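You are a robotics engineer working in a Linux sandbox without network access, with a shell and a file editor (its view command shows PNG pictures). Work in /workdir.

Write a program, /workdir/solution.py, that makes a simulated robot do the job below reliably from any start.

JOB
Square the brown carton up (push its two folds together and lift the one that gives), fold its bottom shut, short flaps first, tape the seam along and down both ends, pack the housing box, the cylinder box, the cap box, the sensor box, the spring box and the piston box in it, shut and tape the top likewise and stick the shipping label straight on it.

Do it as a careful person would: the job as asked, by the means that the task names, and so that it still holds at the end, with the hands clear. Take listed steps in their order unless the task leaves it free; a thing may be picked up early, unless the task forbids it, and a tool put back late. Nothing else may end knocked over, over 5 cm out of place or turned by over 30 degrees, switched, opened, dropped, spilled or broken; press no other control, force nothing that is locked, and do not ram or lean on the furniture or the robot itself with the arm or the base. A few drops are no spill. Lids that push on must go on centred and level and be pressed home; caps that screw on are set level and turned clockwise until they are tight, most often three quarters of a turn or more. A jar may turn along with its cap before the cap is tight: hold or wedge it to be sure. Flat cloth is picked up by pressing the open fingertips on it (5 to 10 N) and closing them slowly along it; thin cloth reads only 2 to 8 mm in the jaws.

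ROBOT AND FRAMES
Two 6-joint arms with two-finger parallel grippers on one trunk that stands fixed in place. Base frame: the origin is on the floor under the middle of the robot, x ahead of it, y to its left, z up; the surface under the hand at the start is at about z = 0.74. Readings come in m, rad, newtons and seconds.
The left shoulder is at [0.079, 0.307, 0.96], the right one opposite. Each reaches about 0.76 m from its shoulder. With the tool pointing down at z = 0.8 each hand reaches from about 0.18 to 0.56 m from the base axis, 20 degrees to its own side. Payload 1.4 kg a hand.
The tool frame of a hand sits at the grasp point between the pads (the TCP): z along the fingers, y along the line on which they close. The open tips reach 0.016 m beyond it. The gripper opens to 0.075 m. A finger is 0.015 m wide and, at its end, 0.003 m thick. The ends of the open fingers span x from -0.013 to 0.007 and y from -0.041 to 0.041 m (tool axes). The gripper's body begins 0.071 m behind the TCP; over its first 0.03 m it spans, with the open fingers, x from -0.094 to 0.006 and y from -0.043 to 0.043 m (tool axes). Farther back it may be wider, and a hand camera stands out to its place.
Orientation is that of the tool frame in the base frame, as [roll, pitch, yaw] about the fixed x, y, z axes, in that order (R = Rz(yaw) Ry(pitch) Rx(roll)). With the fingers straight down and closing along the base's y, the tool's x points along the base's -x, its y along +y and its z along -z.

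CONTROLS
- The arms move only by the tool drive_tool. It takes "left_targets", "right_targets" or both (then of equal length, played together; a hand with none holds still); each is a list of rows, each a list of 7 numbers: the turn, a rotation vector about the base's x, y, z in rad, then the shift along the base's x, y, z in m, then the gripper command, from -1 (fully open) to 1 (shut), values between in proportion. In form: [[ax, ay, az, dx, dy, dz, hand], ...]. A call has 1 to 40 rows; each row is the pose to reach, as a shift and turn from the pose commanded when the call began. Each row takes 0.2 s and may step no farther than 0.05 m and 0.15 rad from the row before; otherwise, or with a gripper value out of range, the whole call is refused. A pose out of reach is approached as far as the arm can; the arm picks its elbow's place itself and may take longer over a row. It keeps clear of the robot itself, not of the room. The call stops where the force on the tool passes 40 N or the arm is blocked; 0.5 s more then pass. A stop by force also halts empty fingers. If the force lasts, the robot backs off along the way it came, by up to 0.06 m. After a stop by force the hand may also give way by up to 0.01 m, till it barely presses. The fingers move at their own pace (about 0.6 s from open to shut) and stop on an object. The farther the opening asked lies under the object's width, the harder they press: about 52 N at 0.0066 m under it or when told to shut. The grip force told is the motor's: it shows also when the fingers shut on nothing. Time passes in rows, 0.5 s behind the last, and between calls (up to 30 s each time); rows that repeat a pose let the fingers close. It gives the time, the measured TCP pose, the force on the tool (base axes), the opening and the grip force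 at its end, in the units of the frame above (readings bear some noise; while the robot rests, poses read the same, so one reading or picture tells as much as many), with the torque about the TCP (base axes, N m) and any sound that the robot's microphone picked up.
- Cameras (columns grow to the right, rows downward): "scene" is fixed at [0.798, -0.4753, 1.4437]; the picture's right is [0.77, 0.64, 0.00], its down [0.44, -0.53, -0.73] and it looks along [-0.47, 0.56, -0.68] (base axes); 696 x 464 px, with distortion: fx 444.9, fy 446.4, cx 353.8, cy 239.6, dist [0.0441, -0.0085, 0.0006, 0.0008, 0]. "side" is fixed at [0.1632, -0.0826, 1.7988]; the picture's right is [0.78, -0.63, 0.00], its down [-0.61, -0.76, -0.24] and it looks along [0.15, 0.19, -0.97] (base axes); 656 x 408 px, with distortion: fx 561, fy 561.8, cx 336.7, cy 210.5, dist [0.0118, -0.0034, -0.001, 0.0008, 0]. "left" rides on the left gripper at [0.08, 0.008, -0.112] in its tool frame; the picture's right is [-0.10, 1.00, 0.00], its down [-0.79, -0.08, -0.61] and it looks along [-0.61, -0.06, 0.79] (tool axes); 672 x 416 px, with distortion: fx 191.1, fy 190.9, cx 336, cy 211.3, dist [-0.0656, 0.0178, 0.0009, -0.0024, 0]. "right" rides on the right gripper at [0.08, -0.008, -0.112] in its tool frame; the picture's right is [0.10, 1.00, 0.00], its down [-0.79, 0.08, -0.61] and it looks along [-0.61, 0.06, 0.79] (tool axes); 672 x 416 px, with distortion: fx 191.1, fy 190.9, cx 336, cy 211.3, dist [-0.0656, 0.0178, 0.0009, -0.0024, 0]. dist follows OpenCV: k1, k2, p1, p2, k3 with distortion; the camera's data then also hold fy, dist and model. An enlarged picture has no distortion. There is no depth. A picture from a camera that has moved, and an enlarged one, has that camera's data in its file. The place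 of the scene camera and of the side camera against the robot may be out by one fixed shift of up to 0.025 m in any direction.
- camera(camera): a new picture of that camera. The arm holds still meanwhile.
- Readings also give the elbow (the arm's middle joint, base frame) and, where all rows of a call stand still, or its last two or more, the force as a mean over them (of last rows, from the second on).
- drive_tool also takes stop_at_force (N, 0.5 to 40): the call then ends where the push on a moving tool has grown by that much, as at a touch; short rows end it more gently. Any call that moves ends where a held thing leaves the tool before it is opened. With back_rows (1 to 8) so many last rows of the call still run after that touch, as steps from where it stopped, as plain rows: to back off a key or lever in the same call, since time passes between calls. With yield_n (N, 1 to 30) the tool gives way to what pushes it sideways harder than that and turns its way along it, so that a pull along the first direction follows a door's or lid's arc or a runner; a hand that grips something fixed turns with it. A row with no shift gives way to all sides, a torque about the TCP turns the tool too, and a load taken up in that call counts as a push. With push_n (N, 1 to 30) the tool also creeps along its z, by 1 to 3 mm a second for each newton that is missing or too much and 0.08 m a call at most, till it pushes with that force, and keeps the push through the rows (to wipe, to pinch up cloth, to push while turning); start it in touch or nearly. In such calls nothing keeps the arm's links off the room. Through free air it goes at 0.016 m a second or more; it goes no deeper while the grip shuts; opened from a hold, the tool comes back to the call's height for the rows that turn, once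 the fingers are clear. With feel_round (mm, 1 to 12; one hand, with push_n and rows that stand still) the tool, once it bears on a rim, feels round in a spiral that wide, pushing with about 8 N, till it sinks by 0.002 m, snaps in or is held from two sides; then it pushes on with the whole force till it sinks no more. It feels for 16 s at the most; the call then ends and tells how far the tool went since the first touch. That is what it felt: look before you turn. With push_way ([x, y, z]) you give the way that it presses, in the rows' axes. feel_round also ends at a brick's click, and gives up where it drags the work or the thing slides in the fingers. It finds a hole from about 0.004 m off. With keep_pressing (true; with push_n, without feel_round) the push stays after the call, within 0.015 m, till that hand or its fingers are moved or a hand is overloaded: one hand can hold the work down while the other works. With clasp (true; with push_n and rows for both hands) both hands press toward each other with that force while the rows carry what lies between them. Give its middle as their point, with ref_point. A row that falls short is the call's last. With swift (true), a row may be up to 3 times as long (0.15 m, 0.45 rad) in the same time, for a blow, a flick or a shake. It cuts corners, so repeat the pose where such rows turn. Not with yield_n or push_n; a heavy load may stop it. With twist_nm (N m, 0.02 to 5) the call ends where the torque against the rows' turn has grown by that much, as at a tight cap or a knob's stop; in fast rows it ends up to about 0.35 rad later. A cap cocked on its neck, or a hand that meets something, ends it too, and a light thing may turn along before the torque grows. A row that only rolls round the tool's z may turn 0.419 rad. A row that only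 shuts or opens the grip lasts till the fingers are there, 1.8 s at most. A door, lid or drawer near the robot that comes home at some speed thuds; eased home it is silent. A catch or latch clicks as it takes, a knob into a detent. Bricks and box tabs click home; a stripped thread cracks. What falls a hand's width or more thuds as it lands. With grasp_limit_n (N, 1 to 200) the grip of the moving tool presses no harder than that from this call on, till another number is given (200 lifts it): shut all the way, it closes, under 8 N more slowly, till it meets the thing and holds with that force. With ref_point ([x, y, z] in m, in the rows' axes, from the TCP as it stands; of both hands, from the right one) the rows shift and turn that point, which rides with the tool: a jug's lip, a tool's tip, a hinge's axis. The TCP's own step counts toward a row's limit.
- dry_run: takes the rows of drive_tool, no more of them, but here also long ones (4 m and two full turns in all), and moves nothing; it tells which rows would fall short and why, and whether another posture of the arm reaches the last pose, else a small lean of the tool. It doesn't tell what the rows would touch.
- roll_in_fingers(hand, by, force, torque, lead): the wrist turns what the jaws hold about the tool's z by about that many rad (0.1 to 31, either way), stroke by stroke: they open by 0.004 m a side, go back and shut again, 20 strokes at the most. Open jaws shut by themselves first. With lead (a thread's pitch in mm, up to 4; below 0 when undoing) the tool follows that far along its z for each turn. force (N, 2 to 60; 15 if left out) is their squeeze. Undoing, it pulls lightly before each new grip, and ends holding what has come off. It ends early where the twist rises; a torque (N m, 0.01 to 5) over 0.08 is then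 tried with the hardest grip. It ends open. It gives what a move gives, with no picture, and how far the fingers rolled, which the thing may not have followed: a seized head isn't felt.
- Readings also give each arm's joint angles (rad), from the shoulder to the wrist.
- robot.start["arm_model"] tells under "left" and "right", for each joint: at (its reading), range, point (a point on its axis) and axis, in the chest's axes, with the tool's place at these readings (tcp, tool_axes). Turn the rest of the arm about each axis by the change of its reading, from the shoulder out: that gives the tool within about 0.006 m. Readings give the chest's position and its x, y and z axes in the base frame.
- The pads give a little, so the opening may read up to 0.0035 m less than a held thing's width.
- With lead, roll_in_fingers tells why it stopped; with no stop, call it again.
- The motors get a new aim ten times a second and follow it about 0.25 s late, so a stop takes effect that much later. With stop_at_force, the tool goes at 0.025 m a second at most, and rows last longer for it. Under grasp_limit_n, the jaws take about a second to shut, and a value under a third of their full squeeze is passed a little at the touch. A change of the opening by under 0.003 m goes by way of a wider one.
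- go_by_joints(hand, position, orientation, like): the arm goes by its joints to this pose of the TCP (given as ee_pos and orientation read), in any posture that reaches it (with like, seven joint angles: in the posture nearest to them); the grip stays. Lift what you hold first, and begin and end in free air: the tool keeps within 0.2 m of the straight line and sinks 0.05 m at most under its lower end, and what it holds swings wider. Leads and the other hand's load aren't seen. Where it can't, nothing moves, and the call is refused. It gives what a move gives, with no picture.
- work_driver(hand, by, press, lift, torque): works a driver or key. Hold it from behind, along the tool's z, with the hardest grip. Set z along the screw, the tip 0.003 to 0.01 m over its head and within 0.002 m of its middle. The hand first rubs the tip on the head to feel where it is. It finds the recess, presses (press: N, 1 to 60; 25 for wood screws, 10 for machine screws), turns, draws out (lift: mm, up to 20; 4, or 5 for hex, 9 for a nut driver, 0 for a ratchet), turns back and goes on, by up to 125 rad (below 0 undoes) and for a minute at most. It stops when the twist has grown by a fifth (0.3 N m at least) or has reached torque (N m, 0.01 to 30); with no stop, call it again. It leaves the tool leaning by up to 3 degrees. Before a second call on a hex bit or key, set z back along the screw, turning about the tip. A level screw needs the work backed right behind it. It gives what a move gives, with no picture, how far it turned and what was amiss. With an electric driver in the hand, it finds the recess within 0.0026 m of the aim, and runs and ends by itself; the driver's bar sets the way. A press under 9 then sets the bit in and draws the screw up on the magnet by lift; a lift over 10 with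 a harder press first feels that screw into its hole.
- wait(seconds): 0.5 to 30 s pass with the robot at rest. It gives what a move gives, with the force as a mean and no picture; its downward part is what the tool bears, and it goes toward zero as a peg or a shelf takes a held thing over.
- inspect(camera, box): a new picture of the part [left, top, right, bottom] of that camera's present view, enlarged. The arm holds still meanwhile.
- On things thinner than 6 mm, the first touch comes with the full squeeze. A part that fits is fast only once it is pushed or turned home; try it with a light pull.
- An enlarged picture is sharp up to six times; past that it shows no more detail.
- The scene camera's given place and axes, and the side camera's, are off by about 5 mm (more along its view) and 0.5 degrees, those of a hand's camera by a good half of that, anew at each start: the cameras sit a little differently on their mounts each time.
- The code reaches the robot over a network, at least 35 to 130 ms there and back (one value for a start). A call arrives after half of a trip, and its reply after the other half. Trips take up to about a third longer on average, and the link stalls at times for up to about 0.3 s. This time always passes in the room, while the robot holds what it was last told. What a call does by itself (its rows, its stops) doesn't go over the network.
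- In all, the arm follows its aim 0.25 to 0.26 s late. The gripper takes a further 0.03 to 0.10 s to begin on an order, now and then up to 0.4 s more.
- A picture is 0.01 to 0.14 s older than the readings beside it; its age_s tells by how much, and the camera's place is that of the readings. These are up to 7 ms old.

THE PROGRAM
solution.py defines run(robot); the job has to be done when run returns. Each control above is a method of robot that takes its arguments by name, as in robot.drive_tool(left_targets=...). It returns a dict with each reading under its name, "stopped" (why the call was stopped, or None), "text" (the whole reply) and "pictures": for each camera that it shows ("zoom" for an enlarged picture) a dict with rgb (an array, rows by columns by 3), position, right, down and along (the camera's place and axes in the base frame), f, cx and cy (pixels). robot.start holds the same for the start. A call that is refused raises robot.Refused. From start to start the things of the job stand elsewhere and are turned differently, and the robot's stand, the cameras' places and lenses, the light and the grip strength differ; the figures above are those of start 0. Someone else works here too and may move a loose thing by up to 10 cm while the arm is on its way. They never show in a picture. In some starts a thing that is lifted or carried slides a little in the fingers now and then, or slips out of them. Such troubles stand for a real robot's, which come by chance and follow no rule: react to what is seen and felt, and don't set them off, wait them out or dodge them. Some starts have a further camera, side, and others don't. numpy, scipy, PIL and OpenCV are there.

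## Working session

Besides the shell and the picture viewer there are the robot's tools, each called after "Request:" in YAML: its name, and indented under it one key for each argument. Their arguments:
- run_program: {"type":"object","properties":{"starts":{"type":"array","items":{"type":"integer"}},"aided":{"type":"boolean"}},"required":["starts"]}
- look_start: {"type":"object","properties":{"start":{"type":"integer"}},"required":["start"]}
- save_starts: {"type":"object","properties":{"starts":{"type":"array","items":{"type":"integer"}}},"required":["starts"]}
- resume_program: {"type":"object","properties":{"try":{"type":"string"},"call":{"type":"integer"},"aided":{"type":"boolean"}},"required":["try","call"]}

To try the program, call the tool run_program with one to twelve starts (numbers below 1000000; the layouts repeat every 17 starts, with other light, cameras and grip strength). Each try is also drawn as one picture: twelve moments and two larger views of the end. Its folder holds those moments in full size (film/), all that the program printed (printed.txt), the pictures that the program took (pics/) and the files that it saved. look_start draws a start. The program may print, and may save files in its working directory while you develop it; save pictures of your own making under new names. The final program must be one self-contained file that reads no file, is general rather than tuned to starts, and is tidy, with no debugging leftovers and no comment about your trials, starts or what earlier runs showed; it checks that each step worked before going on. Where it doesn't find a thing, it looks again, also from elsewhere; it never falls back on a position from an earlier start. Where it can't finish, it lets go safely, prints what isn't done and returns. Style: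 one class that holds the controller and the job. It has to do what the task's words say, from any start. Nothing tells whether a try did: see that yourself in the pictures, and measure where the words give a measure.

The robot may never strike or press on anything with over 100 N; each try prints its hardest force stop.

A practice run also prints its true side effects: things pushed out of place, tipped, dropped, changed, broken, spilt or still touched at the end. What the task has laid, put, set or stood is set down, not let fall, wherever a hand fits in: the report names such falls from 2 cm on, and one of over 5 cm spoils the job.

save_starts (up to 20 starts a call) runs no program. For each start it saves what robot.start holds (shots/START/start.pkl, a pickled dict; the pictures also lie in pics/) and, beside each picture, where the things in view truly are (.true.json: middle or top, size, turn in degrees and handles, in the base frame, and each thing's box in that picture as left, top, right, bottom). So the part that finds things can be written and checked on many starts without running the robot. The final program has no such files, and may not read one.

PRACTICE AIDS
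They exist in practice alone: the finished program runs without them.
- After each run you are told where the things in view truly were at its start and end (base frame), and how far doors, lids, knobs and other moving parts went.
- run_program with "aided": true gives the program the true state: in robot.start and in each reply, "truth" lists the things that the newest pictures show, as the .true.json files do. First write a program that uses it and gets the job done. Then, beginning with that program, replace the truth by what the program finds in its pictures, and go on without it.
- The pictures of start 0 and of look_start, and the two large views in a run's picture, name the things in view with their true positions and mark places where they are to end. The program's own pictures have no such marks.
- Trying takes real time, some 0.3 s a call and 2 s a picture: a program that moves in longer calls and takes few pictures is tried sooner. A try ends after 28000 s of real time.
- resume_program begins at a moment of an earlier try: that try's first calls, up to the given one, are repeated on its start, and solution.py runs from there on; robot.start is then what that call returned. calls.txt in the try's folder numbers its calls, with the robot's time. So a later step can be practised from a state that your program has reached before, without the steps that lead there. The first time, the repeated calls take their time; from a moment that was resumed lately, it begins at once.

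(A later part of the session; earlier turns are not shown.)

```bash
cd /workdir; cat src/h_carton.py
```

```text
    # ------------------------------------------------------------ working on the carton

    def refind(self, views, model, guess, spread, screens, widely):
        """Fits a model that begins with x, y and yaw, seeking it round about if need be: numbers and share."""
        found = [fit(views, model, guess, spread, screens=screens)[::2]]
        middle = np.mean([part.pos for part in model(guess)], 0)
        for view in best_views(views, middle, 0.15, 2) if widely and found[0][1] < 0.72 else ():
            for _, *place in search([view], lambda *site: model(np.r_[site, guess[3:]]), guess[:2], 0.14,
                                    guess[2] + np.arange(-48, 49, 8), screens, 0.01)[:3]:
                found.append(fit(views, model, np.r_[place, guess[3:]], spread, screens=screens)[::2])
        return max(found, key=lambda result: result[1] + 0.12 * (result is found[0]))

    def fit_carton(self, views, carton, widely):
        def shaped(x):
            return carton._replace(site=x[:3], corner=x[3], upper=x[4:])

        spread = np.r_[PLACE_DOUBT, 0.5 if carton.lower or carton.corner < 5 else 8,
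                       np.where(np.abs(carton.upper) < 10, 2, 12)]
        x, share = self.refind(views, lambda x: shaped(x).parts(), np.r_[carton.site, carton.corner, carton.upper],
                               spread, self.obstacles(["carton", "board"])[1:], widely)
        return shaped(x), share

    def merit(self, views, carton, share):
        """How well a state of the carton explains the views: by its outline, what it covers and its inner edges."""
        parts, others = carton.parts(), self.obstacles(["carton"])[1:]
        return share + sum(cover(view, parts, others, self.carton.centre()) / 0.02
                           + inner_edges(view, parts, others) / 330 for view in views)

    def see(self):
        """Looks at the carton with all cameras: it is in one of the `outcomes`, and in the first if held down."""
        self.outcomes = self.outcomes or (self.carton,)
        states = self.outcomes[:1] if self.aims["left"].force.any() else self.outcomes
        self.carton = states[0]
        x, y, height = self.carton.centre()
        site, idle = vec(x, y, self.carton.site[2]), [hand for hand in HANDS if not self.busy(hand)]
        self.approach(*at_site(site, self.steps_for(watching(height, site[2], idle), site, ())))
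        views = self.watch(states[0].centre(), 0.27) + [self.look(hand) for hand in idle]
        for widely in (False, True):
            carton, share = max((self.fit_carton(views, state, widely) for state in states),
                                key=lambda seen: self.merit(views, *seen))
            if share > 0.72:
                break
        if share < 0.5:
            raise RuntimeError("the carton is not as it should be")
        self.carton, self.outcomes = carton, ()
        for name in ("gun", "board"):
            if name in self.places:
                self.update(name, views)
        return views

    def update(self, name, views, widely=False):
        """Corrects a thing's place by the views; tells whether they show it."""
        place, share = max((self.refind(views, lambda x: THINGS[name].model(*x), self.places[name] + (0, 0, by),
                                        PLACE_DOUBT, self.obstacles([name, "board"])[1:], widely)
                            for by in ((0, 90) if name in BLOCKS else (0,))), key=lambda found: found[1])
        if share > 0.65:
            self.places[name] = place
        return share > 0.65

    def approach(self, step):
        """Takes the hands to a step, first the one that would be in the other's way."""
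        def room(hand):
            other = OTHER[hand]
            return self.clearance(self.body(hand, getattr(step, hand)), self.body(other, self.aims[other]), STAND)

        for hand in sorted(aims_of(step), key=room, reverse=True):
            self.travel(hand, getattr(step, hand))

    def steps_for(self, recipe, site, without=("carton",)):
        plan = self.plan([recipe], site, without)
        if plan.margin < -0.02:
            raise RuntimeError("there is no room to work")
        return plan.steps[0]

    def begin(self, recipe, *changes):
        """Goes to a recipe's first step, checks from there where the carton is, and gives the steps at that site.

        Each of the `changes` tells how the carton may be after them.
        """
        steps = self.steps_for(recipe, self.carton.site)
        self.park(*set(HANDS) - set(aims_of(steps[0])))
        self.approach(at_site(self.carton.site, steps)[0])
        views = self.watch(self.carton.centre(), 0.27) + [self.look(hand) for hand in aims_of(steps[0])]
        seen, share = self.fit_carton(views, self.carton, False)
        if share < 0.45 or np.linalg.norm(seen.centre() - self.carton.centre()) > 0.015:
            raise RuntimeError("the carton has moved")
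        self.carton, self.outcomes = seen, (*(seen._replace(**change) for change in changes), seen)
        return at_site(seen.site, steps)

    def perform(self, recipe, *changes):
        """Goes through a recipe and looks what has come of it."""
        self.move(*self.begin(recipe, *changes))
        self.see()

    def site_for(self, recipes, enough):
        """A better site for these recipes than the carton's own, or None if that has room enough."""
        here = min(self.plan(recipes, self.carton.site).margin,
                   *self.footing(rim_balls(self.carton), planes(self.obstacles(["carton"])), self.carton.site))
        if here > enough:
            return None
        there = self.plan(recipes, self.carton.site, roaming=self.carton)
        return there.site if there.margin > here + 0.005 else None

    def fingertip(self, hand):
        pos, rot = self.true_pose(hand)
        return pos + rot @ CORNER

    def span(self):
        return np.linalg.norm(self.fingertip("left") - self.fingertip("right"))

    def square_up(self):
        for enough in (0.004, -0.002, -0.006) if self.carton.corner < 12 else ():
            site = self.site_for([squaring(), hoisting()], enough)
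            if site is None:
                break
            self.perform(carrying(pressing(), pressing(), seen_from(self.carton.site, site), 1.8), {"site": site})
        steps = self.begin(squaring(self.raised), {"corner": 88}, {"corner": 35})
        touch, push, lift, finish = steps[:3], steps[3:7], steps[7:9], steps[9:]
        self.move(*touch)
        for hand in HANDS:
            self.errors[hand][14] += np.clip(TABLE - self.fingertip(hand)[2], -0.004, 0.004)
        self.move(*push)
        flat = self.span()
        if flat < LENGTH + WIDTH - 0.028:
            self.raised -= 0.002
            raise RuntimeError("a fingertip slipped off its fold")
        for harder in (1.05, 1.2, 1.35):
            self.move(Step(*(aim._replace(force=harder * aim.force) for aim in lift[0][:2]), 0.008, 2), lift[1])
            if flat - self.span() > 0.004:
                break
        if not 0.004 < flat - self.span() < 0.045:
            self.move(lift[0], *push[::-1], touch[1])
            self.raised += 0.0015
            raise RuntimeError("the carton did not open")
        self.move(*finish)
        self.see()

    def stand_up(self):
        site = self.plan([tucking(TABLE + RIM, 170), pinching(90), dangling()], TUCKING_SITE,
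                         roaming=self.carton._replace(lying=False)).site
        self.perform(carrying(hoisting(self.carton.corner), dangling(), seen_from(self.carton.site, site)),
                     {"site": site, "lying": False})

    def splay(self):
        """Bends back long flaps that lean inward, since the short flaps would jam against their ends."""
        for side, bent in zip((1, -1), self.carton.upper[1::2]):
            if 2.5 - 1.5 * self.retries < bent < 12:
                self.perform(splaying(self.carton.centre()[2], side))

    def tuck_bottom(self):
        square, tuck = self.carton._replace(corner=90), tucking(TABLE + RIM, 170)
        if max(square.upper) < 12:
            site = self.plan([tuck, pinching(90), towing(TABLE + RIM)], square.site, roaming=square).site
            self.perform(carrying(pinching(self.carton.corner), pinching(92), seen_from(square.site, site)),
                         {"site": site, "corner": 90})
        self.splay()
        self.perform(tuck, {"upper": (90, 0, 90, 0)})

    def lay_down(self):
        self.make_room([ROLL_DOWN, ROLL_OVER], TAPING_SITE)
        site = self.carton.site + OFF_MIDDLE * heading(self.carton.site[2] + 90)
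        self.perform(ROLL_DOWN, Carton(site, 90, lower=90)._asdict())

    def turn_upright(self):
        self.make_room([ROLL_OVER], TAPING_SITE)
        site = self.carton.site - OFF_MIDDLE * heading(self.carton.site[2] + 90)
        self.perform(ROLL_OVER, {"site": site, "lying": False})

    def tow(self, recipes, liked, reserved=()):
        """Drags the carton to where these recipes have most room, by its far flap if that stands upright."""
        centre, friction = self.carton.centre()[2], 0.3 + 0.25 * len(self.done & set(BOXES))
        hold = clasping(centre * Z) if self.carton.lying or max(self.carton.upper[1::2]) > 12 else towing(centre)
        site = self.plan([*recipes, hold], liked, roaming=self.carton, reserved=reserved).site
        if not alike(site, self.carton.site):
            self.perform(carrying(hold, hold, seen_from(self.carton.site, site), friction), {"site": site})

    def make_room(self, recipes, liked, reserved=(), anyway=False):
        """Tows the carton if the recipes lack room where it is."""
        if anyway or self.plan(recipes, self.carton.site).margin < -0.01:
            self.tow(recipes, liked, reserved)

    def tuck_top(self):
        tuck = tucking(TABLE + FACE, 124)
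        self.tow([tuck], TUCKING_SITE)
        self.splay()
        self.perform(tuck, *({"upper": (right, 0, left, 0)} for right, left in ((65, 65), (65, 15), (15, 65))))

    # ------------------------------------------------------------ taking things up

    def locate(self, name):
        """Looks all over the table for a thing that is not where it was; gives its name as it now stands, or None."""
        stances = [stance for stance in THINGS if stance.startswith(name)]
        self.places = {other: place for other, place in self.places.items() if other not in stances}
        views = self.look_round(OVER_MIDDLE + OVER_SIDE)
        place, merit, stance = max(((*self.find(stance, views, self.haunt(name, True), 0.55), stance)
                                    for stance in stances), key=lambda found: found[1])
        if merit < 0.27:
            return None
        self.places[stance] = place
        return stance

    def take(self, name, recipe):
        """Takes up a thing by a recipe in the frame of its place, after a look from just above it."""
        for _ in range(4):
            if name not in self.places:
                raise RuntimeError(f"the {name} is not where it was")
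            place = self.places[name]
            turns = (0, 180) if name in BLOCKS else (0,)
            plan = min((self.plan([recipe], place + (0, 0, by), [name, "board"]) for by in turns),
                       key=lambda plan: np.linalg.norm(plan.costs))
            if plan.margin < -0.03:
                del self.places[name]
                raise RuntimeError(f"the {name} is out of reach")
            self.places[name], steps = plan.site, plan.steps[0]
            self.approach(at_site(plan.site, steps)[0])
            views = self.watch(vec(*place[:2], TABLE), 0.27) + [self.look(hand) for hand in aims_of(steps[0])]
            if not (self.update(name, views, True) or any(self.update(name, [view]) for view in views[::-1])):
                del self.places[name]
            elif alike(self.places[name], plan.site):
                self.update(name, views[-1:])
                off_board = np.any(np.abs(seen_from(self.places["board"], self.places[name])[:2]) > BOARD_SIZE / 2)
                self.move(*at_site(self.places[name], steps, (TABLE - BOARD_TOP) * (name in BLOCKS and off_board)))
                return self.places.pop(name)
        raise RuntimeError(f"the {name} does not lie still")

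    def true_grasp(self, hand, parts, grasp):
        """How a hand truly holds a thing with these parts, as its own camera shows."""
        views, (pos, rot) = [self.look(hand)], self.true_pose(hand)

        def changed(x):
            return grasp[0] + x[:3], from_rotvec(x[3:]) @ grasp[1]

        def model(x):
            axes = rot @ changed(x)[1].T
            return [part._replace(pos=pos - axes @ changed(x)[0], rot=axes) for part in parts]

        x, _, share = fit(views, model, np.zeros(6), (0.008, 0.001, 0.004, 0.015, 0.06, 0.015))
        return changed(x if share > 0.4 else np.zeros(6))

    def gun_grasp(self):
        return self.true_grasp("right", gun_parts("gun", 0, 0, 0), GUN_GRASP)

    def handy_place(self, place):
        """This place for the gun or, if it is hard to take up there, a better one close by."""
        def room(there):
            return min(0.005, *(self.plan([taking_gun()], there + by * Z, ["carton", "gun"]).margin for by in (0, 7)))

        return max((place + by for by in product((0, 0.02, -0.02), (0, 0.02, -0.02), (0, -8, 8))), key=room)

    def fetch_gun(self):
        """Sees to it that the gun lies on its own side and within reach, bringing it back to its place if need be."""
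        stances, enough = [*GUN_STANCES, "gun"], -0.003 if self.retries else -0.02
        for _ in stances:
            stance = next((name for name in stances if name in self.places), None) or self.locate("gun")
            if stance is None:
                raise RuntimeError("the tape gun is not to be seen")
            place, without = self.places[stance], [stance, "board"]
            if stance == "gun" and self.plan([taking_gun()], place, ["carton", *without]).margin > enough:
                return
            grasp = min(handle_grasps(stance), key=lambda grasp: np.linalg.norm(np.r_[
                self.plan([fetching_gun(stance, grasp)], place, without).costs,
                self.plan([tipping_gun(stance, grasp)], self.gun_place, without).costs]))
            self.fetched = stance, grasp
            self.take(stance, fetching_gun(stance, grasp))
            self.put_gun_back()

    # ------------------------------------------------------------ sealing

    def seal(self, end):
        """Shuts the long flaps that face up and tapes them."""
        centre = self.carton.centre()[2]
        shutting, *later = {"bottom": (shutting_bottom, ROLL_DOWN, ROLL_OVER),
                            "top": (shutting_top, labelling(PINCHES[1]))}[end]
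        self.fetch_gun()
        bent = max(self.carton.upper[1], 0)
        shutting = shutting(bent) if bent < 30 else shutting_again(centre, bent)
        self.make_room([shutting, taping(centre), *later], TAPING_SITE, [self.room_for_gun()], anyway=bent < 12)
        changes = [{"upper": (90, far, 90, near)} for far, near in ((90, 90), (50, 50), (90, 25), (45, 8), (15, 50))]
        if min(self.carton.upper[1::2]) < 72:
            self.perform(shutting, *changes)
        self.outcomes = tuple(self.carton._replace(**change) for change in changes)
        if min(self.carton.upper[1::2]) < 55:
            raise RuntimeError("the long flaps did not shut")
        self.carton, self.outcomes = self.outcomes[0], self.outcomes[:2]
        self.fetched = None
        place = self.take("gun", taking_gun())
        if self.plan([taking_gun()], self.gun_place, ()).margin < -0.01:
            self.gun_place = place
        self.tape()
        self.put_gun_back()
        if not np.nanmin(self.tape_profile(self.see())) > 0.075:
            raise RuntimeError("the tape has a gap")
        self.done.add(end)

    def room_for_gun(self):
        """The space that the carton must leave for the hand that takes the gun."""
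        body = self.body("right", at_site(self.places["gun"], taking_gun().steps(0.058))[1].right)
        return shadow(np.vstack([body.hand, body.links]) + (0, 0, 0, 0.008), self.carton.centre()[2] + FACE)

    def tape(self):
        centre, site = self.carton.centre()[2], self.carton.site
        self.travel("right", at_site(site, self.steps_for(taping(centre), site))[0].right)
        above, hold, *steps = at_site(site, self.steps_for(taping(centre, self.gun_grasp()), site))
        wall, corner, rest = steps[:4], steps[4:7], steps[7:]
        if not self.busy("left"):
            self.travel("left", above.left)
            self.move(hold)
        self.move(above._replace(left=None), *wall)
        ahead = -heading(site[2])
        yielded = max(-self.miss("right", wall[-1].right) @ ahead - 0.006, 0)
        for further in (0, 0.008, 0.016):
            self.move(*at_site((yielded + further) * ahead, corner))
            if self.miss("right", self.aims["right"])[2] < 0.012:
                self.move(*at_site(yielded * ahead, rest))
                return
        raise RuntimeError("the roller does not get over the edge")

    def tape_profile(self, views):
        """How much yellower the seam is than the card beside it, from the left leg's end to the right one's."""
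        top, rot = self.carton.centre() + FACE * Z, turn(Z, self.carton.site[2])
        depths = np.arange(0.014, 0.036, 0.01)
        spots = ([(-END * X - depth * Z, -X) for depth in depths[::-1]]
                 + [(x * X, Z) for x in np.linspace(-0.1, 0.1, 21)] + [(END * X - depth * Z, X) for depth in depths])
        profile = np.full(len(spots), np.nan)
        for index, (spot, normal) in enumerate(spots):
            points = top + (spot + np.outer((-0.008, 0.008, -0.045, 0.045), Y)) @ rot.T
            for view in views:
                pixels, facing = project(view, points), unit(view["pose"][0] - points[0]) @ rot @ normal
                if facing > 0.25 and sample(view["free"], pixels).min() > 0.9:
                    yellow = sample(view["tone"], pixels) @ (1, -1, 0)
                    profile[index] = np.fmax(profile[index], yellow[:2].min() - yellow[2:].mean())
        return profile

    def put_gun_back(self):
        """Lays the gun in its place; one that had fallen is tipped over there, and has to be sought anew."""
        self.park("left")
        place = self.gun_place
        if self.fetched:
            steps = at_site(place, self.steps_for(tipping_gun(*self.fetched), place, ()))
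            self.approach(steps[0])
            self.move(*steps)
            self.places[self.fetched[0]] = place
            self.park("right")
            self.locate("gun")
            return
        self.approach(at_site(place, self.steps_for(taking_gun(), place))[-1])
        above, beside, down, low, high = at_site(place, self.steps_for(taking_gun(self.gun_grasp()), place))
        self.move(high, low._replace(pace=0.012), down._replace(pace=0.004, hold=1, grips=None))
        self.places["gun"] = place
        self.move(beside._replace(hold=3), above)
        self.update("gun", [self.look("right")], True)

    # ------------------------------------------------------------ packing and labelling

    def pack(self, name):
        if not self.busy("left"):
            stance = name if name in self.places else self.locate(name)
            if stance is None and np.linalg.norm((self.lost_at - self.carton.centre())[:2]) < END:
                self.done.add(name)
                return
            if stance in FALLEN:
                yaw = self.take(stance, laying(stance))[2] + 90 * stance.endswith("end")
                self.places[name] = vec(*self.aims["left"].pos[:2], yaw)
            self.make_room([stowing(box) for box in BOXES if box not in self.done], PACKING_SITE,
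                           anyway=not self.done & set(BOXES))
            self.park("right")
            self.take(name, taking_box(name))
        self.approach(at_site(self.carton.site, self.steps_for(stowing(name), self.carton.site))[0])
        grasp = self.true_grasp("left", box_parts(name, 0, 0, 0), box_grasp(name))
        self.move(*self.begin(stowing(name, grasp[0] - box_grasp(name)[0])))
        self.done.add(name)

    def lay_label(self):
        self.park("left")
        if not self.busy("right"):
            if "label" not in self.places and not self.locate("label"):
                raise RuntimeError("the label is not to be seen")
            self.pinch = max(PINCHES, key=lambda pinch: min(
                self.plan([taking_label(pinch)], self.places["label"], ["label", "board"]).margin, 0)
                + 0.1 * min(self.plan([labelling(pinch)], self.carton.site).margin, 0))
            self.make_room([labelling(self.pinch)], TAPING_SITE)
            self.places["label"] = self.take("label", taking_label(self.pinch))
        site = self.carton.site
        above, *steps = self.steps_for(labelling(self.pinch), site)
        self.approach(*at_site(site, [above]))
        views = self.see() + [self.look("right")]
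        if not alike(site, self.carton.site):
            raise RuntimeError("the carton has moved")

        def model(x):
            return label_parts(LABEL_SPOT + vec(0.016, 0, x[3]), x[4], *x[:3] + self.pinch.turned)

        doubt = (0.01, 0.01, 10, 0.004, 4)
        hanging = fit(views, model, np.r_[site, CARTON_TOP + 0.079, 46], doubt)[0]
        if max(fit([view], model, hanging, doubt, [0.004])[2] for view in views) < 0.4:
            raise RuntimeError("the label does not hang in the fingers as it should")
        self.park("left")
        self.move(*at_site(self.carton.site, at_site(seen_from(hanging[:3], site), steps)))
        self.done.add("laid")

    def press_label(self):
        views, site = self.see(), self.carton.site + self.pinch.turned
        place, share = self.refind(views, lambda x: label_parts(CARTON_TOP * Z, 0, *x),
                                   site + turn(Z, site[2]) @ LABEL_SPOT, PLACE_DOUBT, (), True)
        if share < 0.5:
            raise RuntimeError("the label is not on the carton")
        steps = at_site(place, self.steps_for(dabbing(), place))
        self.park("left")
        self.approach(steps[0])
        self.move(*steps)
        self.done.add("pressed")
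```

```bash
cd /workdir; head -c 29000 src/e_moves.py
```

```text
# ---------------------------------------------------------------- recipes
# In the frame of the carton's site x runs along the carton to the right and y away from the robot.

def leaning(along, away, x):
    """A tool that points down, then by one angle along x and by another away from the robot."""
    return turn(X, away) @ frame(sin(along) * X - cos(along) * Z, x=x)


def watching(height, yaw, hands):
    """Each hand turns its camera to the end of the carton on its own side."""
    def steps(*choice):
        aims = {}
        for hand, (around, above, distance, roll) in zip(hands, np.reshape(choice, (-1, 4))):
            back = SIDE[hand] * cos(above) * heading(around) + sin(above) * Z
            rot = frame(-back, x=Z) @ turn(Z, -SIDE[hand] * roll) @ turn(Y, 10)
            aims[hand] = touching(height * Z + distance * back, rot, WIDE, at=EYE)
        return [Step(**aims)]

    return Recipe(steps, [choice for hand in hands for choice in (
        (-120, np.clip(-90 - 20 * SIDE[hand] - yaw, -55, 55), 120), (25, 42, 55), (0.3, 0.38, 0.48), (-20, 70, 120))])


def carrying(take, give, shift, friction=0.0):
    """Takes hold as one recipe says, goes to another site and lets go as another says, backwards."""
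    def steps(*choice):
        first, last = take.steps(*choice), give.steps(*choice)
        way = first[-1:]
        for share in np.linspace(0, 1, 4 + int(abs(shift[2]) / 15))[1:]:
            aims = {hand: blend(aim, getattr(last[-1], hand), share) for hand, aim in aims_of(first[-1]).items()}
            for hand, aim in aims_of(*at_site(share * shift, [Step(**aims)])).items():
                aims[hand] = aim._replace(force=aim.force + friction * unit(aim.pos - getattr(way[-1], hand).pos))
            way.append(Step(**aims, pace=0.01, hold=2 * int(share)))
        return first + way[1:] + at_site(shift, [later._replace(**aims_of(step), grips=None)
                                                 for step, later in zip(last[::-1], last[-1:] + last[::-1])])

    return Recipe(steps, take.choices)


def pressing():
    """Both hands press on the flat carton, so that it slides along with them."""
    def steps(*choice):
        def both(height, force, **how):
            return Step(*(touching(vec(x, y, TABLE + height), leaning(along, away, heading(yaw)), 0, -force * Z)
                          for x, y, along, away, yaw in (choice[:5], choice[5:])), **how)

        return [both(0.1, 0), both(0.025, 0), both(0.008, 4, pace=0.005, hold=1)]

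    return Recipe(steps, [(-0.08, -0.05, 0.02), (-0.04, 0, 0.04), (-15, 15, 35), (-10, 10, 40), (-150, -90, -30),
                          (0.13, 0.19, 0.23), (-0.04, 0, 0.04), (-35, -15, 15), (-10, 10, 40), (-150, -90, -30)])


def squaring(raised=0.0):
    """The shut fingertips push the folds together, level with the creases; the right one lifts its fold over."""
    def steps(aside, spare, *leans):
        def tip(side, x, z, force):
            return touching(vec(x, aside, TABLE + z), leaning(-32 * side, leans[side > 0], -Y - 0.22 * side * X), 0,
                            force, CORNER)

        def left(back=0.0, up=0.0, force=ZERO):
            return tip(-1, -END - back, 0.0025 + up, force)

        def right(angle, radius=0.15, push=0):
            return tip(1, 0.111 + radius * cos(angle), 0.0084 + raised + radius * sin(angle), -push * X)

        beside = right(0, 0.152 + spare)
        return [Step(left(spare, 0.1), shifted(beside, 0.1 * Z)), Step(left(spare, 0.02), shifted(beside, 0.02 * Z)),
                Step(left(spare, -0.003, -5 * Z), shifted(beside, -0.008 * Z, force=-5 * Z), 0.004, 1),
                Step(left(spare, 0.002), beside, 0.004), Step(left(0.002), right(0, 0.155), 0.004, exact=True),
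                Step(left(-0.005), right(0, 0.146), 0.004),
                *(Step(left(0, 0, push * X - min(push, 5) * Z), right(angle, 0.15 - angle / 25000, push), 0.008)
                  for angle, push in ((0, 16), (12, 16), (25, 13), (45, 6), (60, 4), (80, 3), (105, 2))),
                Step(left(0.01, 0.05), right(108, 0.145)), Step(left(0.12, 0.2)),
                *(Step(None, right(angle, radius), 0.008, hold) for angle, radius, hold in
                  ((125, 0.143, 0), (148, 0.143, 8), (138, 0.153, 0), (120, 0.158, 0), (100, 0.164, 0),
                   (75, 0.172, 0), (65, 0.21, 0)))]

    return Recipe(steps, [(-0.025, -0.005, 0.02), (0.005, 0.011, 0.012), (2, 7, 35), (2, 7, 35)])


def clasping(point):
    """The shut fingertips press on both ends of the carton, level with this point between them."""
    def steps(*leans):
        def both(spare, up=0.0, **how):
            return Step(*(touching(point + side * (END + 0.002 + spare) * X + up * Z,
                                   leaning(-side * along, away, -Y - 0.42 * side * X), 0,
                                   ZERO if spare else -7 * side * X, CORNER)
                          for side, (along, away) in ((-1, leans[:2]), (1, leans[2:]))), **how)

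        return [both(0.04, 0.11), both(0.025), both(0.003, pace=0.01, exact=True), both(0, pace=0.005, hold=1)]

    return Recipe(steps, [(28, 36, 45), (0, 25, 55)] * 2)


def rolling(depth, height, near, above, middle=0.0):
    """Clasps the ends off centre and lifts, so that the carton tips a quarter turn away from the robot.

    `depth` and `height` are the carton's half sizes; the clasp is `near` and `above` from its middle.
    """
    start, apex, end = (clasping(vec(0, middle + y, TABLE + z)) for y, z in (
        (-near, height + above), (above, np.hypot(depth + near, height + above) + 0.012), (above, depth + near)))

    def steps(*leans):
        high, beside, _, down = end.steps(*leans)
        return [*start.steps(*leans), apex.steps(*leans)[-1]._replace(hold=4), down._replace(hold=3),
                beside._replace(pace=0.01),
                Step(*(shifted(aim, vec(0.01 * side, 0, -0.05)) for side, aim in zip((-1, 1), high)))]

    return Recipe(steps, start.choices)


OFF_MIDDLE = (RIM - FACE) / 2
ROLL_DOWN = rolling(FLANK, RIM - OFF_MIDDLE, 0.055, 0.05)
ROLL_OVER = rolling(RIM - OFF_MIDDLE, FLANK, 0.009, 0.006, middle=-OFF_MIDDLE)


def pinching(corner):
    """Both hands pinch the upright short flaps of the tube."""
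    def steps(*leans):
        def both(height, opening, **how):
            return Step(*(Aim(vec(side * (END - CARD / 2), 0, TABLE + RIM + SHORT_HINGE + FLAP + height),
                              turn(Z, corner - 90) @ leaning(0, lean, -Y), opening)
                          for side, lean in zip((-1, 1), leans)), **how)

        return [both(0.035, 0.04), both(-0.013, 0.04, pace=0.015), both(-0.013, 0, hold=4, grips=CARD),
                both(-0.009, 0)]

    return Recipe(steps, [(0, 15, 45), (0, 15, 45)])


TUCKING_SITE = vec(0.39, 0, -75)


def tucking(centre, deepest):
    """The open fingertips bend both short flaps inward, far past level, because they spring back."""
    def on_flap(side, lean, angle, force, up):
        inward, radius = -side * X, np.interp(angle, (30, 110, 150), (0.062, 0.04, 0.05))
        normal = sin(angle) * Z - cos(angle) * inward
        point = (vec(side * (END - CARD / 2), 0, centre + SHORT_HINGE + up)
                 + radius * (sin(angle) * inward + cos(angle) * Z) + CARD / 2 * normal)
        rot = leaning(-side * np.interp(angle, (110, 150, 175), (35, 22, 4)), lean, -inward)
        return touching(point, rot, 0.05, -force * normal, CORNER)

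    def steps(*leans):
        def both(angle, force=0, up=0.0, **how):
            return Step(*(on_flap(side, lean, angle, force, up) for side, lean in zip((-1, 1), leans)), **how)

        angles = np.linspace(10, deepest, 9)
        return [both(-25, up=0.04), both(-20), *(both(angle, 4, pace=0.008) for angle in angles),
                both(deepest, 4, hold=7), *(both(angle, pace=0.015) for angle in angles[-2:2:-2]), both(40, up=0.05)]

    return Recipe(steps, [(-5, 3, 9), (-5, 3, 9)])


def on_far_flap(centre, x, along, angle=0, opening=0, up=0.0, force=ZERO, torque=ZERO):
    """The left hand at the rim of the far long flap, which is folded by this angle."""
    hinge, rot = vec(x, FLANK - CARD / 2, centre + LONG_HINGE), leaning(along, angle, -X)
    pos = hinge + turn(X, angle) @ ((0.06 + up) * Z)
    return Aim(pos, rot, opening, force, rot.T @ (hinge - pos), torque)


def towing(centre, bent=0):
    """The left hand pinches the far flap, which stands bent by this angle."""
    def steps(x, along):
        pinch = partial(on_far_flap, centre, x, along, bent)
        return [Step(pinch(0.04, 0.05)), Step(pinch(0.04), pace=0.015), Step(pinch(), hold=4, grips=CARD)]

    return Recipe(steps, [(-0.08, -0.02, 0.04), (-20, 10, 50)])


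def splaying(centre, side):
    """The left hand bends the far (1) or the near (-1) long flap a little outward, out of the short flaps' way."""
    def steps(x, along):
        pinch = partial(on_far_flap, centre, x, along)
        return at_site((0, (side - 1) * (FLANK - CARD / 2), 0), [
            *towing(centre).steps(x, along), Step(pinch(-7 * side, force=-4 * Z, torque=-0.2 * side * X), hold=3),
            Step(pinch(-4 * side)), Step(pinch(-4 * side, 0.04), hold=2), Step(pinch(0, 0.04, 0.05))])

    return Recipe(steps, towing(centre).choices)


TUBE_WEIGHT = 1.5
HOIST_CHOICES = [(-0.04, -0.01, 0.01), (-20, 15, 50), (18, 28, 40)]


def hoisting(corner=88):
    """A finger lifts the upper near flap of the lying tube till it lines up with the hand, which then pinches it."""
    def steps(x, along, first):
        def at(tilt, opening=0, above=0.0, back=0.0, by=ZERO):
            rim = vec(WIDTH * cos(corner), 0.015 - back - 2 * RIM, 1.5 * CARD + WIDTH * sin(corner) + above)
            return Aim(vec(x, RIM, TABLE) + turn(X, -tilt) @ rim + by, leaning(along, 90 - max(tilt, first), -X),
                       opening, TUBE_WEIGHT * by.any() * Z)

        astride = at(0, 0.05, 0.002, -0.002)
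        return [Step(shifted(astride, turn(X, -first) @ (-0.06 * Y))), Step(astride, pace=0.012, exact=True),
                Step(at(first / 2, 0.034, 0.01), pace=0.008), Step(at(first, 0.014, 0.004), pace=0.008),
                Step(at(first), hold=4, grips=CARD), Step(at(first + 6, by=0.01 * Z), pace=0.008),
                Step(at(62, by=vec(0, -0.125, 0.022)), pace=0.008, grips=CARD)]

    return Recipe(steps, HOIST_CHOICES)


def dangling():
    """The left hand holds the upright tube by its far flap, just clear of the table."""
    def steps(x, along, _):
        *way, pinch = towing(TABLE + RIM).steps(x, along)
        return [*way, pinch, Step(shifted(pinch.left, 0.022 * Z, force=TUBE_WEIGHT * Z), pace=0.005, hold=2)]

    return Recipe(steps, HOIST_CHOICES)


HOLD_CHOICES = [(-0.085, -0.07, -0.055), (25, 38, 55)]


def holding_down(centre, x, along, force, angle=90, tilt=0, opening=0.05):
    """The left hand's open fingertips on the far flap, and on both long flaps once they are shut."""
    normal = sin(angle) * Z + cos(angle) * Y
    point = (vec(x + 0.008, FLANK - CARD / 2, centre + LONG_HINGE + 0.003 * (1 - tilt / 62))
             + np.interp(angle, (65, 90), (0.055, 0.05)) * (cos(angle) * Z - sin(angle) * Y) + CARD * normal)
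    aim = touching(point, leaning(along, tilt, -X), opening, -force * normal, CORNER + opening / 2 * Y)
    return aim._replace(at=CORNER) if force > 12 else aim


NEAR_CHOICES = [(-0.02, -0.005, 0.04), (-45, -25, 0), (20, 30, 50), (-130, -90, -30)]


def on_near_flap(centre, x, along, away, yaw, angle, force=0, up=0.0):
    """The right hand's shut fingertips on the outside of the near long flap."""
    normal = sin(angle) * Z - cos(angle) * Y
    point = (vec(x, CARD / 2 - FLANK, centre + LONG_HINGE + up) + 0.007 * normal
             + np.interp(angle, (40, 90), (0.062, 0.052)) * (sin(angle) * Y + cos(angle) * Z))
    return touching(point, leaning(along, away, heading(yaw)), 0, -force * normal)


def folding_near(near, backing):
    """Steps in which the right hand folds the near flap; `backing` gives the left hand's aim against a level push."""
    return [Step(backing(force * cos(angle)), near(angle, force), 0.01, short=0.015 * (angle == 90))
            for angle, force in ((0, 2), (20, 9), (45, 8.5), (70, 9), (90, 10))]


def shutting_bottom(bent=0):
    """The left hand folds the far flap part of the way and backs the tube, while the right one folds the near flap."""
    def steps(x, along, right_x, *right):
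        def far(angle, backing=0.0):
            return on_far_flap(TABLE + RIM, x, along, angle, force=vec(0, -0.8 * backing, -6),
                               torque=vec(0.3 + angle / 400, 0, 0.8 * backing * (x - right_x)))

        near, down = partial(on_near_flap, TABLE + RIM, right_x, *right), partial(holding_down, TABLE + RIM, x, along)
        above, *pinch = towing(TABLE + RIM, bent).steps(x, along)
        return [above._replace(right=near(-25, 0, 0.03)), *pinch, Step(far(15), near(-20)), Step(far(26)),
                *folding_near(near, partial(far, 26)), Step(far(45), near(90, 12), 0.01), Step(far(62), pace=0.01),
                *(Step(down(13, *how), pace=0.01)
                  for how in ((62, 55, 0.015), (64, 40, 0.03), (68, 20, 0.045), (75,), (90,))),
                Step(down(18), pace=0.01, hold=2, short=0.003), Step(right=near(90), pace=0.01),
                Step(right=near(0, 0, 0.04))]

    return Recipe(steps, HOLD_CHOICES + NEAR_CHOICES)


def pressing_shut(centre, along, near):
    """Steps that fold the near flap while the left hand presses on the far one, and leave that hand on both."""
    down = partial(holding_down, centre, -0.072, along)
    back = down(19, 90, -14, 0.012)
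    return [Step(back, pace=0.01, hold=1),
            *folding_near(near, lambda push: back._replace(force=back.force - 0.4 * push * Y)),
            Step(down(10, 90, -14), near(90, 12), 0.008), Step(down(18), pace=0.01, hold=2, short=0.003),
            Step(right=near(90), pace=0.01), Step(right=near(0, 0, 0.04))]


def shutting_top(bent=0):
    """Shuts the far flap and then the near one over the packed carton's short flaps, which spring up.

    The sloping edge of the right hand's fingers lies level on the rims of both till the left hand has bent the far
    flap over them, and then presses that flap down by its rim.
    """
    def steps(along, hold_along, low_away, high_away, rim_x, rim_yaw, *right):
        def far(angle):
            return pinch(angle, force=-3 * Z, torque=(0.3 + angle / 400) * X)

        def edge(share, x, y, yaw, height, force=0):
            rot = turn(Z, yaw) @ leaning(-37, np.interp(height, (0.06, 0.1), (low_away, high_away)), -X)
            return touching(vec(x, y, TABLE + FACE + SHORT_HINGE + height), rot, 0, -force * Z,
                            TIP - 0.008 * X - share * vec(0.086, 0, 0.061))

        def on_rim(angle, force=0, up=0.0):
            return edge(0.75, rim_x, FLAP * (1 - sin(angle)), rim_yaw, 0.006 + FLAP * cos(angle) + up, force)

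        near, pinch = partial(on_near_flap, TABLE + FACE, *right), partial(on_far_flap, TABLE + FACE, -0.096, along)
        bridge = partial(edge, 0.5, -0.002, 0.05 * sin(low_away) - 0.027, 0)
        down, *finish = pressing_shut(TABLE + FACE, hold_along, near)
        return [Step(pinch(bent, 0.04, 0.045), bridge(0.1)), Step(pinch(bent, 0.04), bridge(0.04), 0.015),
                Step(right=bridge(-0.007, 7), pace=0.006, hold=1, short=0.016), Step(pinch(bent), hold=4, grips=CARD),
                Step(far(15)), Step(far(40), hold=1, grips=CARD), Step(right=bridge(0.1), pace=0.012),
                Step(far(50), on_rim(50, up=0.04)), Step(right=on_rim(50), pace=0.01),
                Step(pinch(50), on_rim(50, 7), 0.006), Step(pinch(50, 0.024), hold=2),
                Step(pinch(50, 0.024, 0.04), pace=0.01), Step(shifted(down.left, 0.09 * Z)),
                *(Step(right=on_rim(angle, 10), pace=0.008) for angle in (60, 75, 90)), Step(shifted(down.left, ZERO)),
                down, Step(right=on_rim(90, up=0.1), pace=0.015), Step(right=near(-25, 0, 0.045)),
                Step(right=near(-20)), *finish]

    return Recipe(steps, [(64, 70, 76), (15, 28, 45), (-5, 3, 13), (0, 10, 28), (0.035, 0.065, 0.09), (-60, -40, -20)]
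                  + NEAR_CHOICES)


def shutting_again(centre, bent):
    """Presses down long flaps that have sprung back, the far one to this angle."""
    def steps(along, *right):
        far = partial(holding_down, centre, -0.072, along, tilt=-14, opening=0.012)
        near = partial(on_near_flap, centre, *right)
        return [Step(shifted(far(0, 15), 0.02 * Z), near(-25, 0, 0.03)), Step(far(0, bent - 15), near(-20), 0.015),
                *(Step(far(force, angle), near(0, 2), 0.008) for force, angle in np.linspace((3, bent), (12, 90), 4)),
                *pressing_shut(centre, along, near)]

    return Recipe(steps, [(15, 30, 55)] + NEAR_CHOICES)


# A grasp is the pose of the tool in the frame of what it holds.
GUN_GRASP = vec(-0.045, -0.0175, -0.003), leaning(30, 0, X)
GUN_LOAD = Load("gun", np.array([
    *((x, -0.0175, 0, 0.016) for x in (-0.135, -0.11, -0.085)), (0.12, -0.038, 0, 0.028),
    *((*vec(0.035, 0.0095, 0) + 0.028 * heading(angle), 0.028) for angle in range(0, 360, 60))]), 4.3, 0.01 * X)


def holding(load, grasp, point, rot, at=ZERO, force=ZERO):
    """The aim that gives a held thing this turn and brings its point `at` to the given point."""
    pos, back = -grasp[1].T @ grasp[0], grasp[1].T
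    return touching(point, rot @ grasp[1], 0, force, pos + back @ at,
                    load=load._replace(balls=placed(load.balls, pos, back), centre=pos + back @ load.centre))


def taking(hand, held, width, opening):
    """Steps that take up a thing of this width; `held` is the aim that holds it where it lies."""
    empty = held._replace(load=NO_LOAD._replace(squeeze=held.load.squeeze), opening=opening)
    return [Step(**{hand: aim}, **how) for aim, how in (
        (shifted(empty, 0.07 * Z), {}), (empty, {"pace": 0.012, "hold": 1}),
        (empty._replace(opening=0), {"hold": 6, "grips": width}), (shifted(held, 0.006 * Z), {"pace": 0.005}),
        (shifted(held, 0.07 * Z), {"pace": 0.015, "grips": width}))]


def taking_gun(grasp=GUN_GRASP):
    return Recipe(partial(taking, "right", holding(GUN_LOAD, grasp, *resting_gun("gun")), 0.022),
                  [(0.044, 0.058, 0.06)])


def handle_grasps(stance):
    """Ways to hold the handle of a gun that rests in this stance."""
    return [(vec(x, -0.0175, 0), resting_gun(stance)[1].T @ leaning(along, 0, way * X))
            for x, along, way in ((-0.05, 20, 1), (-0.05, 0, 1), (-0.065, -20, 1), (-0.08, 30, -1), (-0.095, 8, -1))]


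def fetching_gun(stance, grasp):
    """Takes up a gun that has fallen; it lines up with the leaning fingers as it rises."""
    def steps(lean):
        pos, rot = resting_gun(stance)
        held = holding(GUN_LOAD, grasp, pos + rot @ grasp[0], turn(X, lean) @ rot, grasp[0])
        above, beside, shut, *lift = taking("right", held, np.abs(rot[1]) @ (0, 0.022, 0.031), 0.06)
        return [above, beside, shut._replace(grips=None), *lift]

    return Recipe(steps, [(-28, 0, 28)])


def tipping_gun(stance, grasp):
    """Sets the gun down past its balance, so that it comes to rest in the next stance, unless it is in its own."""
    def steps(tipped, *place):
        held = holding(GUN_LOAD, grasp, *resting_gun(stance, tipped))
        free = held._replace(opening=0.065, load=NO_LOAD)
        clear = shifted(free, -0.05 * free.rot[:, 2])
        return at_site(place, [Step(right=shifted(held, 0.07 * Z)), Step(right=held, pace=0.006, hold=1),
                               Step(right=free, hold=4), Step(right=clear, pace=0.005),
                               Step(right=shifted(clear, 0.09 * Z))])

    tipped = {"gun": 0, "gun on hub": 76}.get(stance, 52)
    return Recipe(steps, [(tipped - 6, tipped, tipped + 6), (-0.04, 0, 0.04), (-0.03, 0, 0.1), (-30, 0, 30)])


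TAPING_SITE = vec(0.45, -0.05, -37)
LEG = 0.055


def taping(centre, grasp=GUN_GRASP):
    """Rolls tape up the right end, along the seam and down the left end, and cuts it off.

    The left hand holds the flaps till the tape does, and then backs the carton from beside the seam.
    """
    def steps(hold_x, hold_along, skew, back_x, back_y, back_along, back_away, back_yaw):
        def roll(x, z, tilt, along=0, up=0, **how):
            rot = turn(Z, skew * np.interp(tilt, (62, 88), (1, 0))) @ turn(Y, tilt) @ turn(X, 90)
            aim = holding(GUN_LOAD, grasp, vec(x, 0.003, centre + FACE + z), rot, ROLLER, vec(along, 0, up))
            return Step(right=aim, **{"pace": 0.006, **how})

        def back(y, along=0):
            return touching(vec(back_x, y, centre + FACE + 0.002), leaning(back_along, back_away, heading(back_yaw)),
                            0, vec(along, 0, -15))

        hold, out, radius = holding_down(centre, hold_x, hold_along, 18), END + ROLLER_RADIUS, ROLLER_RADIUS
        beside, behind = back(0.058), back(back_y)
        return [roll(out + 0.03, 0.03, 80, left=shifted(hold, 0.04 * Z)), Step(hold, pace=0.01),
                roll(out + 0.018, 0.003 - LEG, 88, pace=0.02, exact=True),
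                roll(out, 0.003 - LEG, 88, -7, hold=2, left=hold._replace(force=hold.force + 2.5 * X)),
                roll(out, -0.017, 88, -6.5, 0.5, exact=True),
                roll(out, -0.008, 88, -1.2, 0.5, left=hold), roll(out - 0.003, 0.017, 88, -1, 0.5),
                roll(END - 0.007, radius + 0.01, 88, -0.5, hold=1), roll(END - 0.012, radius, 88, -0.5, -7),
                roll(0.035, radius, 78, -0.5, -10, exact=True),
                Step(shifted(hold, ZERO), pace=0.01), Step(shifted(hold, vec(-0.02, 0.02, 0.04), opening=0)),
                Step(shifted(beside, 0.03 * Z)), Step(beside, pace=0.01),
                roll(-0.04, radius, 60, -0.5, -10), roll(0.025 - END, radius, 47, -0.5, -10),
                *(Step(aim, pace=0.015) for aim in (shifted(beside, 0.015 * Z), shifted(behind, 0.015 * Z), behind)),
                roll(0.004 - END, radius, 44, 0, -3.5), roll(-out - 0.003, 0.004, 43, 0, -0.5),
                roll(-out - 0.005, -0.015, 42), roll(-out, -0.012, 41, 3, -0.5, exact=True),
                roll(-out, -0.012, 40, 8, -0.5, left=back(back_y, -3), exact=True),
                roll(-out, -LEG, 40, 8, -0.5), roll(-out, 0.001 - LEG, 62, 4, -1),
                roll(-out - 0.025, 0.005 - LEG, 62, left=behind), roll(-out - 0.025, 0.05, 62, pace=0.015),
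                Step(shifted(behind, 0.04 * Z), pace=0.015)]

    return Recipe(steps, HOLD_CHOICES + [(-6, 0, 6), (-0.05, -0.01, 0.03), (0, 0.008, 0.022), (-10, 15, 45),
                                         (-56, -44, -20), (120, 180, 240)])


# Where each box goes in the carton: its middle, what it stands on, the grasp's place along it and the tool's lean.
Slot = namedtuple("Slot", "x y above grasp along")
SLOTS = {"housing": Slot(0.055, 0.03, 0, -0.037, 8), "cylinder": Slot(0.055, -0.03, 0, -0.037, 8),
         "cap": Slot(-0.036, -0.03, 0, 0.035, 0), "sensor": Slot(-0.032, 0.03, 0, 0.031, 0),
         "spring": Slot(0.004, -0.03, 0.036, 0.005, 4), "piston": Slot(0.004, 0.03, 0.03, 0.005, 4)}
CARTON_FLOOR = TABLE + 0.008
PACKING_SITE = vec(0.41, 0.0, -40)


def box_load(name):
    length, width, height = BOXES[name][1]
    return Load(name, np.array([(x * (length / 2 - 0.012), y * (width / 2 - 0.012), 0.014, 0.014)
                                for x in (-1, 0, 1) for y in (-1, 1)]), 0.8, height / 2 * Z, BOX_SQUEEZE)


def box_grasp(name, lean=0, pitch=0):
    slot = SLOTS[name]
    return touching(vec(slot.grasp, 0, BOXES[name][1][2] - 0.014), leaning(slot.along + pitch, lean, -X))[:2]


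def taking_box(name):
    """Takes up a box, in the frame of its place."""
    def steps(*leans):
        held, width = holding(box_load(name), box_grasp(name, *leans), BOARD_TOP * Z, np.eye(3)), BOXES[name][1][1]
        return taking("left", held, width, width + 0.02)

    return Recipe(steps, [(-25, 0, 25), (-10, 0, 10)])


def laying(stance):
    """Leans a box that stands on its end or edge over till it tips, and lets go."""
    wide, thick, tall = FALLEN[stance][1]
    balls = [(x * (wide / 2 - 0.012), 0, z, 0.014) for x in (-1, 0, 1) for z in (0.016, tall - 0.014)]
    load = Load("", np.array(balls), 0, ZERO, BOX_SQUEEZE)

    def steps(along, away):
        def at(angle):
            grasp = touching((tall - 0.018) * Z, leaning(along, away, -X))[:2]
            return holding(load, grasp, vec(0, -thick / 2, BOARD_TOP), turn(X, angle), -thick / 2 * Y)

        free = at(56)._replace(opening=thick + 0.012, load=NO_LOAD)
        return [*taking("left", at(0), thick, thick + 0.024)[:3], *(Step(at(angle), pace=0.008) for angle in (28, 56)),
                Step(free, hold=3), Step(shifted(free, -0.04 * free.rot[:, 2]), pace=0.005),
                Step(shifted(free, 0.06 * Z - 0.04 * free.rot[:, 2]))]

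    return Recipe(steps, [(-30, 0, 30), (-45, -22, 0)])


def stowing(name, slid=ZERO):
    """Lowers a box between the upright flaps and sets it down in its slot; the fingers may have `slid` on it."""
    slot, width = SLOTS[name], BOXES[name][1][1]
    grasp, opening = (box_grasp(name)[0] + slid, box_grasp(name)[1]), width + 0.006

    def steps(tilt):
        def at(x, y, z, along=0, force=0):
            rot, point = turn(X, 8 * y / 0.03) @ turn(Y, -along), vec(x, y, z)
            return holding(box_load(name), grasp, point, rot, slot.grasp * X, -force * Z)

        x, foot, back = slot.x + slot.grasp, CARTON_FLOOR + slot.above + 0.003, 0.014 * (slot.x < 0)
        way = [at(x, 0, TABLE + FACE + RIM + 0.018 + (0.044 + slot.grasp) * sin(tilt), tilt),
               at(x, 0.3 * slot.y, CARTON_FLOOR + 0.09, 0.3 * tilt), at(x - back, slot.y, CARTON_FLOOR + 0.05),
               at(x - back, slot.y, foot + 0.022), at(x, slot.y, foot + 0.018)]
        down = at(x, slot.y, foot, force=1.5)
        return [*(Step(aim, pace=0.012) for aim in way), Step(down, pace=0.006, hold=1, grips=width, short=0.018),
                Step(shifted(down, 0.001 * Z, opening=opening, load=NO_LOAD), hold=3),
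                *(Step(aim._replace(opening=opening, load=NO_LOAD), pace=0.015) for aim in way[::-1])]

    return Recipe(steps, [(0, 15, 35)])


LABEL_SPOT = vec(0, -0.036, 0)
CARTON_TOP = TABLE + 2 * FACE

# Ways to hold the label: the side on which the hand's camera is, the hand's skew in the plane of its pads,
# and by how much the label is turned against the carton.
Pinch = namedtuple("Pinch", "side skew turned")
PINCHES = [Pinch(-1, 0, ZERO), Pinch(-1, 12, ZERO), Pinch(1, -50, vec(0, 0, 180))]


def label_load(pinch):
    balls = np.array([(x, 0, z, 0.02) for x in (-0.025, 0.025) for z in (0.05, 0.1)])
    return Load("label", placed(balls, ZERO, turn(Y, -pinch.side * pinch.skew)), 0, ZERO)


def on_label(middle, pinch, back=0.0, up=0.0, opening=0, load=NO_LOAD):
    """The right hand at the free end of a label that lies with its middle at this point."""
    rot = turn(Y, 35) @ turn(Z, pinch.skew) @ frame(X, x=pinch.side * Y)
    return touching(middle + vec(-0.043 - back, 0, up), rot, opening, load=load)


def taking_label(pinch):
    """Pinches the end that sticks out of the feeder and peels the label off."""
    at = partial(on_label, (TABLE + FEEDER_HEIGHT) * Z, pinch)
    return Recipe(lambda: [
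        Step(right=at(0.05, 0.06, 0.035)), Step(right=at(0.025, 0.01, 0.035), pace=0.015),
        Step(right=at(0, -0.001, 0.035), pace=0.005, exact=True), Step(right=at(0, 0.002), hold=4),
        Step(right=at(0.01, 0.02), pace=0.005), Step(right=at(0.04, 0.11, load=label_load(pinch)), pace=0.01)], [])


def labelling(pinch):
    """Lays the label on a long flap, its hanging end first, and draws the fingers out from under it."""
    at = partial(on_label, LABEL_SPOT + CARTON_TOP * Z, pinch)
    return Recipe(lambda: at_site(pinch.turned, [
        Step(right=at(-0.03, 0.11, load=label_load(pinch))), Step(right=at(-0.03, 0.085), pace=0.01, exact=True),
        *(Step(right=at(0.1 * cos(angle) - 0.1, 0.1 * sin(angle)), pace=0.005) for angle in (45, 30, 18, 6)),
        Step(right=at(0, 0.008, 0.012), hold=3), Step(right=at(0.028, 0.007, 0.012), pace=0.003),
        Step(right=at(0.04, 0.06, 0.012))]), [])


def dabbing():
    """The fingertips press the label down spot by spot, in the frame of its place."""
    def steps(along):
        def at(x, opening, up, force=0):
            return touching(vec(x, 0, CARTON_TOP + up), leaning(along, 0, -X), opening, -force * Z)

        return [Step(right=at(-0.045, 0.054, 0.06)), *(
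            step for opening, way in ((0.054, 1), (0.018, -1)) for x in np.linspace(-0.046, 0.046, 6)[::way]
            for step in (Step(right=at(x, opening, 0.008)), Step(right=at(x, opening, 0, 8), pace=0.008, hold=2),
                         Step(right=at(x, opening, 0.008), pace=0.012, hold=1))), Step(right=at(-0.045, 0.018, 0.06))]

    return Recipe(steps, [(-25, 0, 25)])
```

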